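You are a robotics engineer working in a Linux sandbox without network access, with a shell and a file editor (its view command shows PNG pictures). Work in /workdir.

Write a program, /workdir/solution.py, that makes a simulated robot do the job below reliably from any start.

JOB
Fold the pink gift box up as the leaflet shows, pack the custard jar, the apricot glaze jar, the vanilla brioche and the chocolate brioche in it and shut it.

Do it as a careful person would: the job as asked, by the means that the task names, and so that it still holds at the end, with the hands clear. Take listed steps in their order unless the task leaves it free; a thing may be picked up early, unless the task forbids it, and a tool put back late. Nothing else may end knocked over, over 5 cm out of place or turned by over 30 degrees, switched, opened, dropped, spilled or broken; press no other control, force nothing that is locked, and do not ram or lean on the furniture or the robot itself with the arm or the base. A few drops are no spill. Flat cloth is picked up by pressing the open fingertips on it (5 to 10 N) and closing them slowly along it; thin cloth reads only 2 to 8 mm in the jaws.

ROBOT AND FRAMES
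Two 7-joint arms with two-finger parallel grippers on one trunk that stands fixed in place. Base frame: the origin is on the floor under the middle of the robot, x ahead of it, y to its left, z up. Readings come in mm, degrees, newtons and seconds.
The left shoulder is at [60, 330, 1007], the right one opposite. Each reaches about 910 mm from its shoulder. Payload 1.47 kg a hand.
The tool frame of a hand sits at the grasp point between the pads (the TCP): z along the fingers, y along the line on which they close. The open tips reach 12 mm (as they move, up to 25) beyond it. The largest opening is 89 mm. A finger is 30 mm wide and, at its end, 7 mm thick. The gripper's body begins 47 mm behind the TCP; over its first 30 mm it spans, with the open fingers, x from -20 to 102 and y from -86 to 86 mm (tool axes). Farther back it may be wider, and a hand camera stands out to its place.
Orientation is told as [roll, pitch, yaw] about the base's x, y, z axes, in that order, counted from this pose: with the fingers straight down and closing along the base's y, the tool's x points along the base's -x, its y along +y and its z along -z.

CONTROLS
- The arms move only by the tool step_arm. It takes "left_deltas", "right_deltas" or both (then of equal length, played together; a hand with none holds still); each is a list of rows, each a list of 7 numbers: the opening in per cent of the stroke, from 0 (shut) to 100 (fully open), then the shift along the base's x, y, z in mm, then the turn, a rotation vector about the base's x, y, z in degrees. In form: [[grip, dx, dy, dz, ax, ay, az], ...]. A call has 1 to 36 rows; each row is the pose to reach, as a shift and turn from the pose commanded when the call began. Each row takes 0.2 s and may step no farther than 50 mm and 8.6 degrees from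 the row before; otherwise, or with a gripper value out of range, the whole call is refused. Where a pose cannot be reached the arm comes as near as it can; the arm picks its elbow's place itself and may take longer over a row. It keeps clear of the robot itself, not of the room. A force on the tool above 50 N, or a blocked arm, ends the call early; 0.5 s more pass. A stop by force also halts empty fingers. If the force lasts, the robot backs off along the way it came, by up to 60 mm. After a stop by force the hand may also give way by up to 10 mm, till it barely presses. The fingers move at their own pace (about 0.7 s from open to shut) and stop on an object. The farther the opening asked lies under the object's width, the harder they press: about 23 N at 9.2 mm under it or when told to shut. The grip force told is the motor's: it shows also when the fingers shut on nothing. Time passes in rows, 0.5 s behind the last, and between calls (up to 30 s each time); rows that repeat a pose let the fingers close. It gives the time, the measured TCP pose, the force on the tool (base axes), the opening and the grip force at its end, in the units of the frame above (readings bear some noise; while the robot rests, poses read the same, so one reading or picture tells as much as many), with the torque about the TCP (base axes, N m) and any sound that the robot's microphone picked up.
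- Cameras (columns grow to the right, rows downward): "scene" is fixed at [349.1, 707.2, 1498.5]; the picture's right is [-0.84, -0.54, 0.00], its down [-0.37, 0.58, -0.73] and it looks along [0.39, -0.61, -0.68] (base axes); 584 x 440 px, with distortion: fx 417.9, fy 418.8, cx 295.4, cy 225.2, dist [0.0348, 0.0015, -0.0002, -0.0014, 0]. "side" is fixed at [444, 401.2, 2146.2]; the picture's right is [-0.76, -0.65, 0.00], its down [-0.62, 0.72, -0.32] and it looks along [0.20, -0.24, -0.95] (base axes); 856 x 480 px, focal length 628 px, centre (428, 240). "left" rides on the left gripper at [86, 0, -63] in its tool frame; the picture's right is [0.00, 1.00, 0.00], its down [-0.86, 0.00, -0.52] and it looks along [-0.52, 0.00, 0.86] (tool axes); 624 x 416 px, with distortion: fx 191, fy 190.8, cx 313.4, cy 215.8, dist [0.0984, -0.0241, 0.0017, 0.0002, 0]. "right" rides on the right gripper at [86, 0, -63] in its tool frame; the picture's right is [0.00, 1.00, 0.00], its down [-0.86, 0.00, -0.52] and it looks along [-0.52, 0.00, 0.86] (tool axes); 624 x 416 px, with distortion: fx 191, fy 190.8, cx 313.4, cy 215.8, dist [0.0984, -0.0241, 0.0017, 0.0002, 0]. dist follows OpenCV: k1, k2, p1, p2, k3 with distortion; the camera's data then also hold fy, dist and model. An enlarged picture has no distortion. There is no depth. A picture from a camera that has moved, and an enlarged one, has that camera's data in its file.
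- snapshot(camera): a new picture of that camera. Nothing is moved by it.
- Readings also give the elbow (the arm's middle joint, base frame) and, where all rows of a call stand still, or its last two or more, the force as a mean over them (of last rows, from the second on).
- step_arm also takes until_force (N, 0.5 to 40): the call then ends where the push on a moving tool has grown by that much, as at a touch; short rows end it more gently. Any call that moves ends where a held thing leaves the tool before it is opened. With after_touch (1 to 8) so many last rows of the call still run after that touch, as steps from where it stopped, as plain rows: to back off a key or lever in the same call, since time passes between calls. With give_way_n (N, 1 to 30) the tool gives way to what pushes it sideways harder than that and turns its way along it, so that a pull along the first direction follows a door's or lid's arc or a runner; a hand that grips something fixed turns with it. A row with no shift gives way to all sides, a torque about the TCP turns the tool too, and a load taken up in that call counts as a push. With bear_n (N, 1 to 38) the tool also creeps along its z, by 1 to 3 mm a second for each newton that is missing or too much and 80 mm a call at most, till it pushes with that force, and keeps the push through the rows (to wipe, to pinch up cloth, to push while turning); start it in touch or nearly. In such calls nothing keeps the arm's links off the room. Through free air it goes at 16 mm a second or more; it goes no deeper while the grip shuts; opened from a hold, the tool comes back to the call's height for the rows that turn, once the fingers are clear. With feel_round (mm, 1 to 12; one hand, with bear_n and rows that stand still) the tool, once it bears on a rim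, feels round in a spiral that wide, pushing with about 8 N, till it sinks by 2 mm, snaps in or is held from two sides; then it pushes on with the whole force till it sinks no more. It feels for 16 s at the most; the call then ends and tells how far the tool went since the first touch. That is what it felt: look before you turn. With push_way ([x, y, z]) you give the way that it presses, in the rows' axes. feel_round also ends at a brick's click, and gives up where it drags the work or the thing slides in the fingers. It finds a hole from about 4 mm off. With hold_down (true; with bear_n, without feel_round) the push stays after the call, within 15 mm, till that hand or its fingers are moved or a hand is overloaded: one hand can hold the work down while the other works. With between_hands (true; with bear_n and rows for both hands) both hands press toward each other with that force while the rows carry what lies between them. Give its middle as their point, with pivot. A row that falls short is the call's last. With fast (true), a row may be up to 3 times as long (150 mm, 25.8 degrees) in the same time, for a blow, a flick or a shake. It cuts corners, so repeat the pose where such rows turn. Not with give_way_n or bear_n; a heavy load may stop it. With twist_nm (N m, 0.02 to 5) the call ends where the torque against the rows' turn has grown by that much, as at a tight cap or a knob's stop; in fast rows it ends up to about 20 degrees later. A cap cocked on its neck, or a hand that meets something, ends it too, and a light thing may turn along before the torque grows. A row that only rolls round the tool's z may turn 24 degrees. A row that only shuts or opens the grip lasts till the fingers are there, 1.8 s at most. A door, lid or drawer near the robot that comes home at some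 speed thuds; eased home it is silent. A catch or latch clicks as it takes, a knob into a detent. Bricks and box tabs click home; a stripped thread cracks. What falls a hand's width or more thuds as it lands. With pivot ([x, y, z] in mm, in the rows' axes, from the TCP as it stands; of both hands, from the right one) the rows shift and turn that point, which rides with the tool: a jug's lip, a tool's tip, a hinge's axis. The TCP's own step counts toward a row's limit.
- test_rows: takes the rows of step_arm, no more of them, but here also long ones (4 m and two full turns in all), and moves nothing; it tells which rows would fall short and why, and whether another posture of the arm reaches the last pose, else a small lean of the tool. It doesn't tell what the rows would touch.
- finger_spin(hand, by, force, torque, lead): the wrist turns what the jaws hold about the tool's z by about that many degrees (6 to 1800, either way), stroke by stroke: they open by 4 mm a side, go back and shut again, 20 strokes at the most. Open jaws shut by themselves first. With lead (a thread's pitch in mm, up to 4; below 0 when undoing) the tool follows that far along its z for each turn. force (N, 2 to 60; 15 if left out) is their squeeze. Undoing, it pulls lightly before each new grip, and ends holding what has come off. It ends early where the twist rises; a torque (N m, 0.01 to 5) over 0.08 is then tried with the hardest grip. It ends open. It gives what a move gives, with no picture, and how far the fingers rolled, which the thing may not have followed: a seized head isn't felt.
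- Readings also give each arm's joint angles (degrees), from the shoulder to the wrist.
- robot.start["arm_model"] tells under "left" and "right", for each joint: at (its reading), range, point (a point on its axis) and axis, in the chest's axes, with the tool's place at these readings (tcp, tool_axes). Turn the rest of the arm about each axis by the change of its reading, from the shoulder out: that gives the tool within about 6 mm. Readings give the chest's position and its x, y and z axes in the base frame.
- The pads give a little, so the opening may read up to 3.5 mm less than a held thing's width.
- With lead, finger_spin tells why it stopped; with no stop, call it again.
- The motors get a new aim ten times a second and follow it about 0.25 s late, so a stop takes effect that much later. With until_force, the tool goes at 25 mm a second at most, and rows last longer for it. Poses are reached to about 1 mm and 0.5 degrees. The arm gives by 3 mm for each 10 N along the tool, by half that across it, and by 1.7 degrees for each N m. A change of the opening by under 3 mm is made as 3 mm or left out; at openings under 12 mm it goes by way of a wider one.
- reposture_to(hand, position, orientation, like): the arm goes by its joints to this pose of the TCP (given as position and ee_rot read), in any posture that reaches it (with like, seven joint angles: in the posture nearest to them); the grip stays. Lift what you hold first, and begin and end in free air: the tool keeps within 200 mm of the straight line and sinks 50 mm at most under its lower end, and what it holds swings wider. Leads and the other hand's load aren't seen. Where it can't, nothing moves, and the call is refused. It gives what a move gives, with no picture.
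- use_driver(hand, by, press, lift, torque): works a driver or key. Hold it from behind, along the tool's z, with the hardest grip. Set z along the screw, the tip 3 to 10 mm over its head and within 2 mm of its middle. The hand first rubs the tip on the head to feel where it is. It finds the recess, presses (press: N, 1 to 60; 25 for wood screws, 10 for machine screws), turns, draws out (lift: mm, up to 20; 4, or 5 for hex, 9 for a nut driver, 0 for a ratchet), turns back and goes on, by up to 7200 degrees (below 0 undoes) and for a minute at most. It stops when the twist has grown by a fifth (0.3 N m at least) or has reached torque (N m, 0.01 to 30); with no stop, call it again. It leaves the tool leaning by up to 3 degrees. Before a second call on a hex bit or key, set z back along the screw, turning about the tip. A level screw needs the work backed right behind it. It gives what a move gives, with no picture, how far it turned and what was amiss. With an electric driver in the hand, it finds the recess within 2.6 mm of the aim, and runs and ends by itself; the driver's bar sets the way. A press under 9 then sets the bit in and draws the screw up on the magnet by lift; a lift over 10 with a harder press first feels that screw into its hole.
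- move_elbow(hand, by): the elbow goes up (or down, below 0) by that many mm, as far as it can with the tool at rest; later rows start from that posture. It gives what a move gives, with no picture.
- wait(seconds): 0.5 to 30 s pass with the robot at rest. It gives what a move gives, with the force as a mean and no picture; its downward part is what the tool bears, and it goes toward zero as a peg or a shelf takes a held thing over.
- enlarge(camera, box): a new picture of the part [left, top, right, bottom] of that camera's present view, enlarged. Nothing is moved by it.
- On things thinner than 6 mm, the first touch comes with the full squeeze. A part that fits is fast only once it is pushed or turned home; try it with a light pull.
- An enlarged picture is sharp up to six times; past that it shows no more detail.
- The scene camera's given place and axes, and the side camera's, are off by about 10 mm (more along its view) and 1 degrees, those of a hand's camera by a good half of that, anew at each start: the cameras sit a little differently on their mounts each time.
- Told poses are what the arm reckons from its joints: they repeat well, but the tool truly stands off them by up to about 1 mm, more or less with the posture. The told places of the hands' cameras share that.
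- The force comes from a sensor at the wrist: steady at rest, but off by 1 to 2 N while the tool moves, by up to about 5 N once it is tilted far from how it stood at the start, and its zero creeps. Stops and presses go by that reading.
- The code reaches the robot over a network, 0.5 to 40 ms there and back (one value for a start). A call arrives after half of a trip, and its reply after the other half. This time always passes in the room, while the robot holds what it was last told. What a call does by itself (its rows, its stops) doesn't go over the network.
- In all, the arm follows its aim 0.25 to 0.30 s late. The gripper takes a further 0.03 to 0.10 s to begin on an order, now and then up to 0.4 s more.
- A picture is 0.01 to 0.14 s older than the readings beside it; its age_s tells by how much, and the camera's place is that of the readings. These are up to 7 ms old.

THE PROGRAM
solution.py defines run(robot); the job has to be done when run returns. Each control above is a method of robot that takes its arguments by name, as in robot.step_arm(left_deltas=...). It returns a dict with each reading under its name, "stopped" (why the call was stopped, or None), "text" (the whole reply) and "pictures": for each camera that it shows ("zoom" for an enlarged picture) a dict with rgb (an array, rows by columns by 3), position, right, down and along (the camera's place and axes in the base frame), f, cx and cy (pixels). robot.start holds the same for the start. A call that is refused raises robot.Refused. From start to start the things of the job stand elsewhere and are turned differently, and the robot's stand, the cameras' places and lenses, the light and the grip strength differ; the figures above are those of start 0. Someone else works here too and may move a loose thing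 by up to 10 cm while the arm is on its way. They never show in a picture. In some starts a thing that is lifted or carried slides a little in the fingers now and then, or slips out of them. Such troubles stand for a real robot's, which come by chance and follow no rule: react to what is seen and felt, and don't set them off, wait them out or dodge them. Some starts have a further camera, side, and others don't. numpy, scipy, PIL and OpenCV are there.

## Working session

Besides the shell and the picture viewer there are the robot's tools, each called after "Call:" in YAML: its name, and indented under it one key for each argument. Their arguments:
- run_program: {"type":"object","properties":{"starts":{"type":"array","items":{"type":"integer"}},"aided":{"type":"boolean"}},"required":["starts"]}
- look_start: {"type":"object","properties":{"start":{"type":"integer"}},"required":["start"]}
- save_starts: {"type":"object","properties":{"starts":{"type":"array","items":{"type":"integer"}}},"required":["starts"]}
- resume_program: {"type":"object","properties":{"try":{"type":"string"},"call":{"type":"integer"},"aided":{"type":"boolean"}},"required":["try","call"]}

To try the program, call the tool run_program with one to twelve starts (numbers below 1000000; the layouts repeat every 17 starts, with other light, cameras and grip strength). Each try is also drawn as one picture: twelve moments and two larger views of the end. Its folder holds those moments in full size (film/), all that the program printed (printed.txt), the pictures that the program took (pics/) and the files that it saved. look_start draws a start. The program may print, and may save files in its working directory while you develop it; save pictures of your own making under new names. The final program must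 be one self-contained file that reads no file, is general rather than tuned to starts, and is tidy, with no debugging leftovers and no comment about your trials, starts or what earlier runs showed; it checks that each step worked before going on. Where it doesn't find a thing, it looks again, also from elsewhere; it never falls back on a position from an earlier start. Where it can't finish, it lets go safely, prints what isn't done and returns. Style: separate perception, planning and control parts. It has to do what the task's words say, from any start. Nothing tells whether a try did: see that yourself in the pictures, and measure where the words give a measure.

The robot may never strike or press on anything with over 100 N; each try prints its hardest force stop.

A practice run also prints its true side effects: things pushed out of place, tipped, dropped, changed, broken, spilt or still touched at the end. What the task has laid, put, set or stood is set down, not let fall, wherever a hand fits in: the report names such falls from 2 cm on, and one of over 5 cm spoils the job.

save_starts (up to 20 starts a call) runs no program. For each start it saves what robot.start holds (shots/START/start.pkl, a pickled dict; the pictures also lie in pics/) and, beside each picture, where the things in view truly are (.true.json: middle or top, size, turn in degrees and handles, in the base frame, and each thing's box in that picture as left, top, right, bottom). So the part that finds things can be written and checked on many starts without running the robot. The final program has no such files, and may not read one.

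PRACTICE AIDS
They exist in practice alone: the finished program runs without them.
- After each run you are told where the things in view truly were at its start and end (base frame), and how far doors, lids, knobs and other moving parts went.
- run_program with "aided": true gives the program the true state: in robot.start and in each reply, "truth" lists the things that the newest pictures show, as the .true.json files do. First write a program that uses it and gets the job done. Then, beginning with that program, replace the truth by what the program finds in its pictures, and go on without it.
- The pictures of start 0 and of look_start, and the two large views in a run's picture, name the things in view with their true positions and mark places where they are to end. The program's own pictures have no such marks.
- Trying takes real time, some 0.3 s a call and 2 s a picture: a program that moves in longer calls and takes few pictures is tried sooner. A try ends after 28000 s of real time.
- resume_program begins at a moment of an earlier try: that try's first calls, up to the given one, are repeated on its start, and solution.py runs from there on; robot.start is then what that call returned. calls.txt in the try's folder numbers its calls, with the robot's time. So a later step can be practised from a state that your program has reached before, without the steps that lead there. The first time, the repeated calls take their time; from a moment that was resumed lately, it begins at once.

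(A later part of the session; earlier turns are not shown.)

View /workdir/view/s.png

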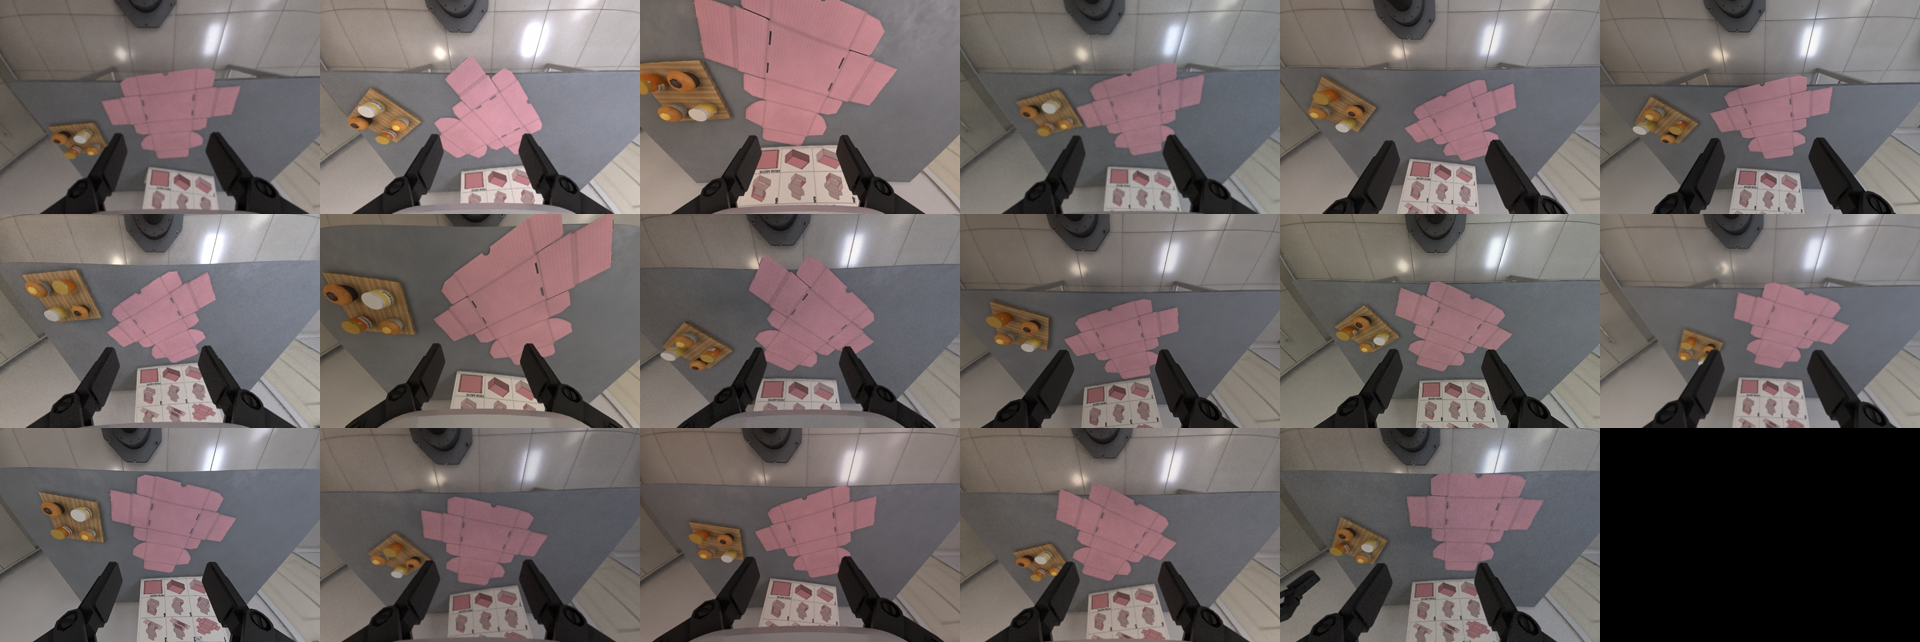

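```bash
cd /workdir; ls; wc -l src/*.py
```

```text
pics
runs
sheet.py
shots
solution.py
src
start0
view
   24 src/e044.py
  127 src/exp_lib.py
   87 src/geo.py
  283 src/steps.py
  521 total
```

```bash
cd /workdir; cat src/exp_lib.py; cat src/geo.py
```

```text
import numpy as np, pickle
from scipy.spatial.transform import Rotation as Rot

R0 = np.diag([-1.0, 1.0, -1.0])
HANDS = ("left", "right")
def unit(v):
    v = np.asarray(v, float); return v / np.linalg.norm(v)
def rot(axis, deg): return Rot.from_rotvec(unit(axis) * np.radians(deg)).as_matrix()
def rotvec(R): return np.degrees(Rot.from_matrix(R).as_rotvec())
def from_rpy(rpy): return Rot.from_euler("xyz", rpy, degrees=True).as_matrix() @ R0
def to_rpy(R): return Rot.from_matrix(R @ R0.T).as_euler("xyz", degrees=True)
def tip_len(w): return 55 * np.cos(np.arcsin((w / 2 - 9) / 55)) - 29.9
def axes(z, x):
    z = unit(z); x = np.asarray(x, float); x = unit(x - z * (x @ z)); return np.column_stack([x, np.cross(z, x), z])

class Pose:
    def __init__(s, p, R, w): s.p = np.array(p, float); s.R = np.array(R, float); s.w = float(w)
    def shifted(s, d): return Pose(s.p + np.asarray(d, float), s.R, s.w)
    def opened(s, w): return Pose(s.p, s.R, w)
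    def turned(s, axis, deg, about):
        Q = rot(axis, deg); return Pose(about + Q @ (s.p - about), Q @ s.R, s.w)

def swing_spin(h, q):
    z = q.R[:, 2]; ax = np.cross([0, 0, -1.0], z); n = np.linalg.norm(ax)
    sw = ax / n * np.arctan2(n, -z[2]) if n > 1e-9 else np.zeros(3)
    T = Rot.from_rotvec(-sw).as_matrix() @ q.R @ R0.T
    psi = np.degrees(np.arctan2(T[1, 0], T[0, 0])); sg = 1 if h == "left" else -1
    wr = q.p - 150 * z
    az = np.degrees(np.arctan2(wr[1] - 330 * sg, wr[0] - 60))
    return np.array([np.degrees(sw[0]), np.degrees(sw[1]), az + sg * ((sg * (psi - az)) % 360)])
def from_swing_spin(v): return Rot.from_rotvec(np.radians([v[0], v[1], 0])).as_matrix() @ rot([0, 0, 1], v[2]) @ R0

class Rig:
    def __init__(s, robot):
        s.robot = robot; s.r = robot.start; s.cmd = {}; s.truth = {}
        s.note(robot.start)
        for h in HANDS: s.sync(h, True)
    def note(s, r):
        if "left_position" in r: s.r = r
        for t in r.get("truth") or []: s.truth[t["name"].replace("pink gift box", "").strip() or "box"] = t
        s.fresh = [t["name"].replace("pink gift box", "").strip() or "box" for t in r.get("truth") or []]
        return r
    def meas(s, h): return Pose(s.r[h + "_position"], from_rpy(s.r[h + "_ee_rot"]), s.r[h + "_opening"])
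    def sync(s, h, w=False):
        m = s.meas(h)
        if not w: m.w = s.cmd[h].w
        s.cmd[h] = m
    def force(s, h): return np.array(s.r[h + "_wrist_force"])
    def rows(s, h, poses):
        c = s.cmd[h]
        return [[float(np.clip(q.w / 0.889, 0, 100))] + [float(a) for a in q.p - c.p] + [float(a) for a in rotvec(q.R @ c.R.T)] for q in poses]
    def dense(s, paths, mm, deg):
        n = max(len(p) for p in paths.values()); out = {h: [] for h in paths}
        for i in range(n):
            seg = {h: (s.cmd[h] if i == 0 else p[min(i - 1, len(p) - 1)], p[min(i, len(p) - 1)]) for h, p in paths.items()}
            st = {h: (swing_spin(h, a), swing_spin(h, b)) for h, (a, b) in seg.items()}
            k = max(1, max(int(np.ceil(max(np.linalg.norm(b.p - a.p) / mm, np.linalg.norm(st[h][1] - st[h][0]) / deg * 1.1) - 1e-9)) for h, (a, b) in seg.items()))
            for h, (a, b) in seg.items():
                for j in range(1, k + 1):
                    t = j / k; R = from_swing_spin(st[h][0] + t * (st[h][1] - st[h][0]))
                    ta, tb = a.p + a.R[:, 2] * 20, b.p + b.R[:, 2] * 20
                    out[h].append(Pose(ta + t * (tb - ta) - R[:, 2] * 20, R, b.w))
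        return out
    def go(s, mm=35, deg=8, say=None, opts={}, **paths):
        paths = {h: (p if isinstance(p, list) else [p]) for h, p in paths.items()}
        d = s.dense(paths, mm, deg); n = len(next(iter(d.values()))); i = 0
        while i < n:
            j = min(n, i + 20)
            r = s.note(s.robot.step_arm(**{h + "_deltas": s.rows(h, q[i:j]) for h, q in d.items()}, **opts))
            for h, q in d.items(): s.cmd[h] = q[j - 1]
            extra = [l for l in r["text"].split("\n") if not l.startswith(("left_", "right_", "chest", "time", "left joints", "right joints"))]
            extra = [l for l in extra if "changed by as much" not in l and "stops so far" not in l]
            if extra: print("   !", " | ".join(extra)[:300])
            if "out of reach" in r["text"]: raise RuntimeError("out of reach")
            if r["stopped"]:
                for h in d: s.sync(h)
                break
            i = j
        if say: s.report(say, list(paths))
        return r
    def report(s, say, hands=HANDS):
        Q = s.frame()[1]; f = lambda v: ",".join(f"{a:.1f}" for a in Q.T @ v)
        o = f"{say} #{s.robot._n}"
        for h in HANDS:
            m = s.meas(h)
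            o += f" {h[0]}F({f(s.force(h))})"
            if h in hands and np.linalg.norm(m.p - s.cmd[h].p) > 1.5: o += f" e({f(m.p - s.cmd[h].p)})"
            if h in hands and abs(m.w - s.cmd[h].w) > 0.5: o += f" w{m.w:.1f} g{s.r[h+'_gripper_force']}"
        print(o, s.angles())
    def angles(s, only=None):
        ab = lambda n: "".join(w[0] for w in n.split()).upper() if n not in ("lid",) else "lid"
        b = s.truth["box"]
        return "| %d,%d,%d y%d t%d " % (*b["centre"], b["yaw"], b["tilt"]) + " ".join(f"{ab(n)}={s.truth[n]['now']:.0f}" for n in sorted(s.fresh) if "now" in s.truth[n] and (abs(s.truth[n]['now']) > 1.5))
    def zoom(s, cam, point, mm):
        c = (s.robot.start.get("pictures") or {}).get(cam) or s.cams[cam]
        d = np.asarray(point) - c["position"]; z = d @ c["along"]
        x = c["cx"] + c["f"] * (d @ c["right"]) / z; y = c["cy"] + c["f"] * (d @ c["down"]) / z; r = c["f"] * mm / z
        H, W = c["rgb"].shape[:2]
        return s.note(s.robot.enlarge(camera=cam, box=[int(max(0, x - r)), int(max(0, y - r)), int(min(W, x + r)), int(min(H, y + r))]))
    def frame(s):
        b = s.truth["box"]; Q = rot([0, 0, 1], b["yaw"] + 90); o = np.array([b["centre"][0], b["centre"][1], 740.0])
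        return o, Q

def hand(fr, tip, z, x, w=0, off=(0, 0)):
    """pose with the fingertips' middle (plus tool x,y offset) at tip; all in box frame"""
    o, Q = fr; R = Q @ axes(z, x)
    return Pose(o + Q @ np.asarray(tip, float) - R @ np.array([off[0], off[1], tip_len(w)]), R, w)
def lean(d, deg):
    """tool z that points down and by deg toward horizontal direction d"""
    a = np.radians(deg); d = unit([d[0], d[1], 0]); return d * np.sin(a) + np.array([0, 0, -np.cos(a)])

def touch(g,h,d,f=3,mm=2):
    return g.go(**{h:g.cmd[h].shifted(d)},mm=mm,opts=dict(until_force=f))
def W(fr,p): return fr[0]+fr[1]@np.array(p,float)
def tipof(g,h,fr):
    m=g.meas(h); return np.round(fr[1].T@(m.p+m.R[:,2]*tip_len(m.w)-fr[0]),1)
cos=lambda a: np.cos(np.radians(a)); sin=lambda a: np.sin(np.radians(a))
UP=np.array([0,0,1.0])
def straddle(fr,H,d,xdir,a_in,z_in,tilt,w,side=0):
    """inner finger's pad tip at a_in inside hinge point H (outward direction d), tool tilted so the outer finger rises"""
    d=np.array([d[0],d[1],0.0]); y=d*cos(tilt)+UP*sin(tilt); z=-UP*cos(tilt)+d*sin(tilt)
    Pi=np.array([H[0],H[1],0.0])-d*a_in+UP*z_in
    return hand(fr,Pi+y*w/2,z,xdir,w)
def pinch(fr,H,d,xdir,ang,r,w,off=0):
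    """jaws round a panel hinged at H standing at ang; fingertips r from the hinge"""
    d=np.array([d[0],d[1],0.0]); e=d*cos(ang)+UP*sin(ang); n=-d*sin(ang)+UP*cos(ang)
    return hand(fr,np.array([H[0],H[1],1.5])+e*r+n*off,-e,xdir,w)
import numpy as np, pickle
from scipy.spatial import cKDTree
from exp_lib import *
EAR=[(66,100),(66,154),(70,158.5),(116,158.5),(129.5,134),(132,100)]
WING=[(136.5,92),(138,100),(143,112),(152,124),(168,139),(189,152.5),(229,152.5),(251,92)]
TUCK=[(258,87),(300,87),(311,84),(319,76),(322,65)]
def rect(a,b,c,d): return [(a,c),(b,c),(b,d),(a,d)]
PAN={'base':(None,None,None,rect(-64,64,-103,103)),
 'FW':('base',(-64,0),(-1,0),rect(-134,-64,-100,100)),'BW':('base',(64,0),(1,0),rect(64,134,-100,100)),
 'lid':('BW',(134,0),(1,0),rect(134,258,-92,92)),'TF':('lid',(258,0),(1,0),TUCK+[(u,-v) for u,v in TUCK[::-1]])}
for n,s in (('L',1),('R',-1)):
    m=lambda P,k=1:[(k*u,s*v) for u,v in P]
    PAN[n+'FE']=('FW',(0,100*s),(0,s),m(EAR,-1)); PAN[n+'BE']=('BW',(0,100*s),(0,s),m(EAR))
    PAN[n+'LW']=('lid',(0,92*s),(0,s),m(WING)); PAN[n+'OW']=('base',(0,103*s),(0,s),m(rect(-64.5,64.5,103,174.5)))
    PAN[n+'WT']=(n+'OW',(0,174.5*s),(0,s),m(rect(-61,61,174.5,181.5))); PAN[n+'IW']=(n+'WT',(0,181.5*s),(0,s),m([(-60.5,181.5),(60.5,181.5),(58,250),(-58,250)]))
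def frames(a):
    T={}
    for n,(par,h,d,_) in PAN.items():
        if par is None: T[n]=(np.eye(3),np.zeros(3)); continue
        Q=rot(np.cross([d[0],d[1],0],[0,0,1]),a.get(n,0)); H=np.array([h[0],h[1],1.5]); R,t=T[par]
        T[n]=(R@Q,R@(H-Q@H)+t)
    return T
def on(a,n,u,v,z=0):
    R,t=frames(a)[n]; return R@np.array([u,v,z],float)+t
def poly_dist(P,q):
    P=np.array(P,float); A=P; B=np.roll(P,-1,0); e=B-A
    w=q[:,None,:]-A; t=np.clip((w*e).sum(-1)/(e*e).sum(-1),0,1); d=np.linalg.norm(w-t[...,None]*e,axis=-1).min(1)
    c=e[:,0]*w[...,1]-e[:,1]*w[...,0]; ins=(c>=0).all(1)|(c<=0).all(1)
    return np.where(ins,0,d)
def panel_dist(a,pts):
    out={}
    for n,(R,t) in frames(a).items():
        q=(pts-t)@R; out[n]=np.hypot(poly_dist(PAN[n][3],q[:,:2]),q[:,2]-1.5)-1.5
    return out
def slab(lo,hi,step=5):
    g=[np.linspace(a,b,max(2,int(np.ceil((b-a)/step))+1)) for a,b in zip(lo,hi)]; P=np.stack(np.meshgrid(*g,indexing='ij'),-1).reshape(-1,3)
    return P[((P==np.array(lo))|(P==np.array(hi))).any(1)]
def ring(z0,z1,f,step=7):
    return np.vstack([f(z) for z in np.arange(z0,z1-1e-6,-step)])
_cache={}
def hand_parts(w):
    w=round(w)
    if w in _cache: return _cache[w]
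    T=tip_len(w); h=w/2; f=[]; k=[]
    for s in (1,-1):
        F=np.vstack([slab([-15.5,h,T-38],[15.5,h+6,T],3),slab([-8,h+6,T-40],[8,h+11,T-5],3)]); f.append(F*[1,s,1])
        def bar(a,b,r,x): return np.vstack([slab([-x,p[0]-r,p[1]-r],[x,p[0]+r,p[1]+r],6) for p in np.linspace(a,b,7)])
        K=np.vstack([bar((h+11,T-46),(h+26,T-61),5,13),bar((h+11,T-46),(20,-76),5,14),bar((h+26,T-61),(max(h+36,50),-72-(89-w)*0.15),5,8)]); k.append(K*[1,s,1])
    an=np.radians(np.arange(0,360,9)); 
    def body(z):
        t=(-47-z)/103; a=20+19*t; b=52-10*max(0,t-0.6)/0.4; e=0.5+0.5*t
        return np.column_stack([a*np.sign(np.cos(an))*abs(np.cos(an))**e,b*np.sign(np.sin(an))*abs(np.sin(an))**e,np.full(len(an),z)])
    B=np.vstack([ring(-47,-150,body),slab([-18,-48,-48],[18,48,-47]),ring(-150,-290,lambda z:np.column_stack([44*np.cos(an),44*np.sin(an),np.full(len(an),z)]),10),slab([-54,-17,-112],[-28,17,-74])])
    C=np.vstack([slab([72,-15,-88],[108,15,-54])]+[slab(p-6,p+6,12) for p in np.linspace(np.array([85.,0,-78]),np.array([30.,0,-115]),8)])
    _cache[w]={'f+':f[0],'f-':f[1],'link':np.vstack(k),'body':B,'cam':C}; return _cache[w]
ID=(np.array([0,0,0.0]),np.eye(3))
def clear(q,a,lim=12):
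    "q: pose in box frame (built with fr=ID). lists near pairs"
    out=[]
    for part,P in hand_parts(q.w).items():
        X=P@q.R.T+q.p
        for n,d in panel_dist(a,X).items():
            if d.min()<lim: out.append(f"{part}/{n}:{d.min():.0f}")
        if X[:,2].min()<lim-3 and part[0]!='f': out.append(f"{part}/table:{X[:,2].min():.0f}")
    return " ".join(out)
def cloud(q): return np.vstack(list(hand_parts(q.w).values()))@q.R.T+q.p
def hands_gap(a,b): return cKDTree(cloud(a)).query(cloud(b))[0].min()
AM=pickle.load(open('/workdir/shots/0/start.pkl','rb'))['arm_model']
def fk(h,q):
    m=AM[h]; R=np.eye(3); t=np.zeros(3); pts=[]; ax=[]
    for i in range(7):
        p=np.array(m['point'][i])+[0,0,1007]; pts.append(R@p+t); ax.append(R@unit(m['axis'][i]))
        Q=rot(m['axis'][i],q[i]-m['at'][i]); t=R@(p-Q@p)+t; R=R@Q
    return R@(np.array(m['tcp'])+[0,0,1007])+t, R@np.array(m['tool_axes']).T, np.array(pts), np.array(ax)
def ik(h,pose,q0,n=80):
    q=np.array(q0,float); lo,hi=np.array(AM[h]['range']).T
    for _ in range(n):
        p,R,pts,ax=fk(h,q); e=np.r_[pose.p-p,np.radians(rotvec(pose.R@R.T))*200]
        if np.linalg.norm(e)<0.3: break
        J=np.vstack([np.cross(ax,p-pts).T,ax.T*200]); dq=np.degrees(J.T@np.linalg.solve(J@J.T+100*np.eye(6),e))
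        q=np.clip(q+dq*min(1,10/abs(dq).max()),lo+1,hi-1)
    return q,np.linalg.norm(e)
def stretch(h,pose):
    "distance shoulder-wrist centre; max 645"
    z=pose.R[:,2]; d=pose.p-247*z-np.array([60,330 if h=='left' else -330,1007.]); a=d@z
    return np.hypot(a,np.linalg.norm(d-a*z)-76)
def place(q,x,y): return q.shifted([x,y,740])
```

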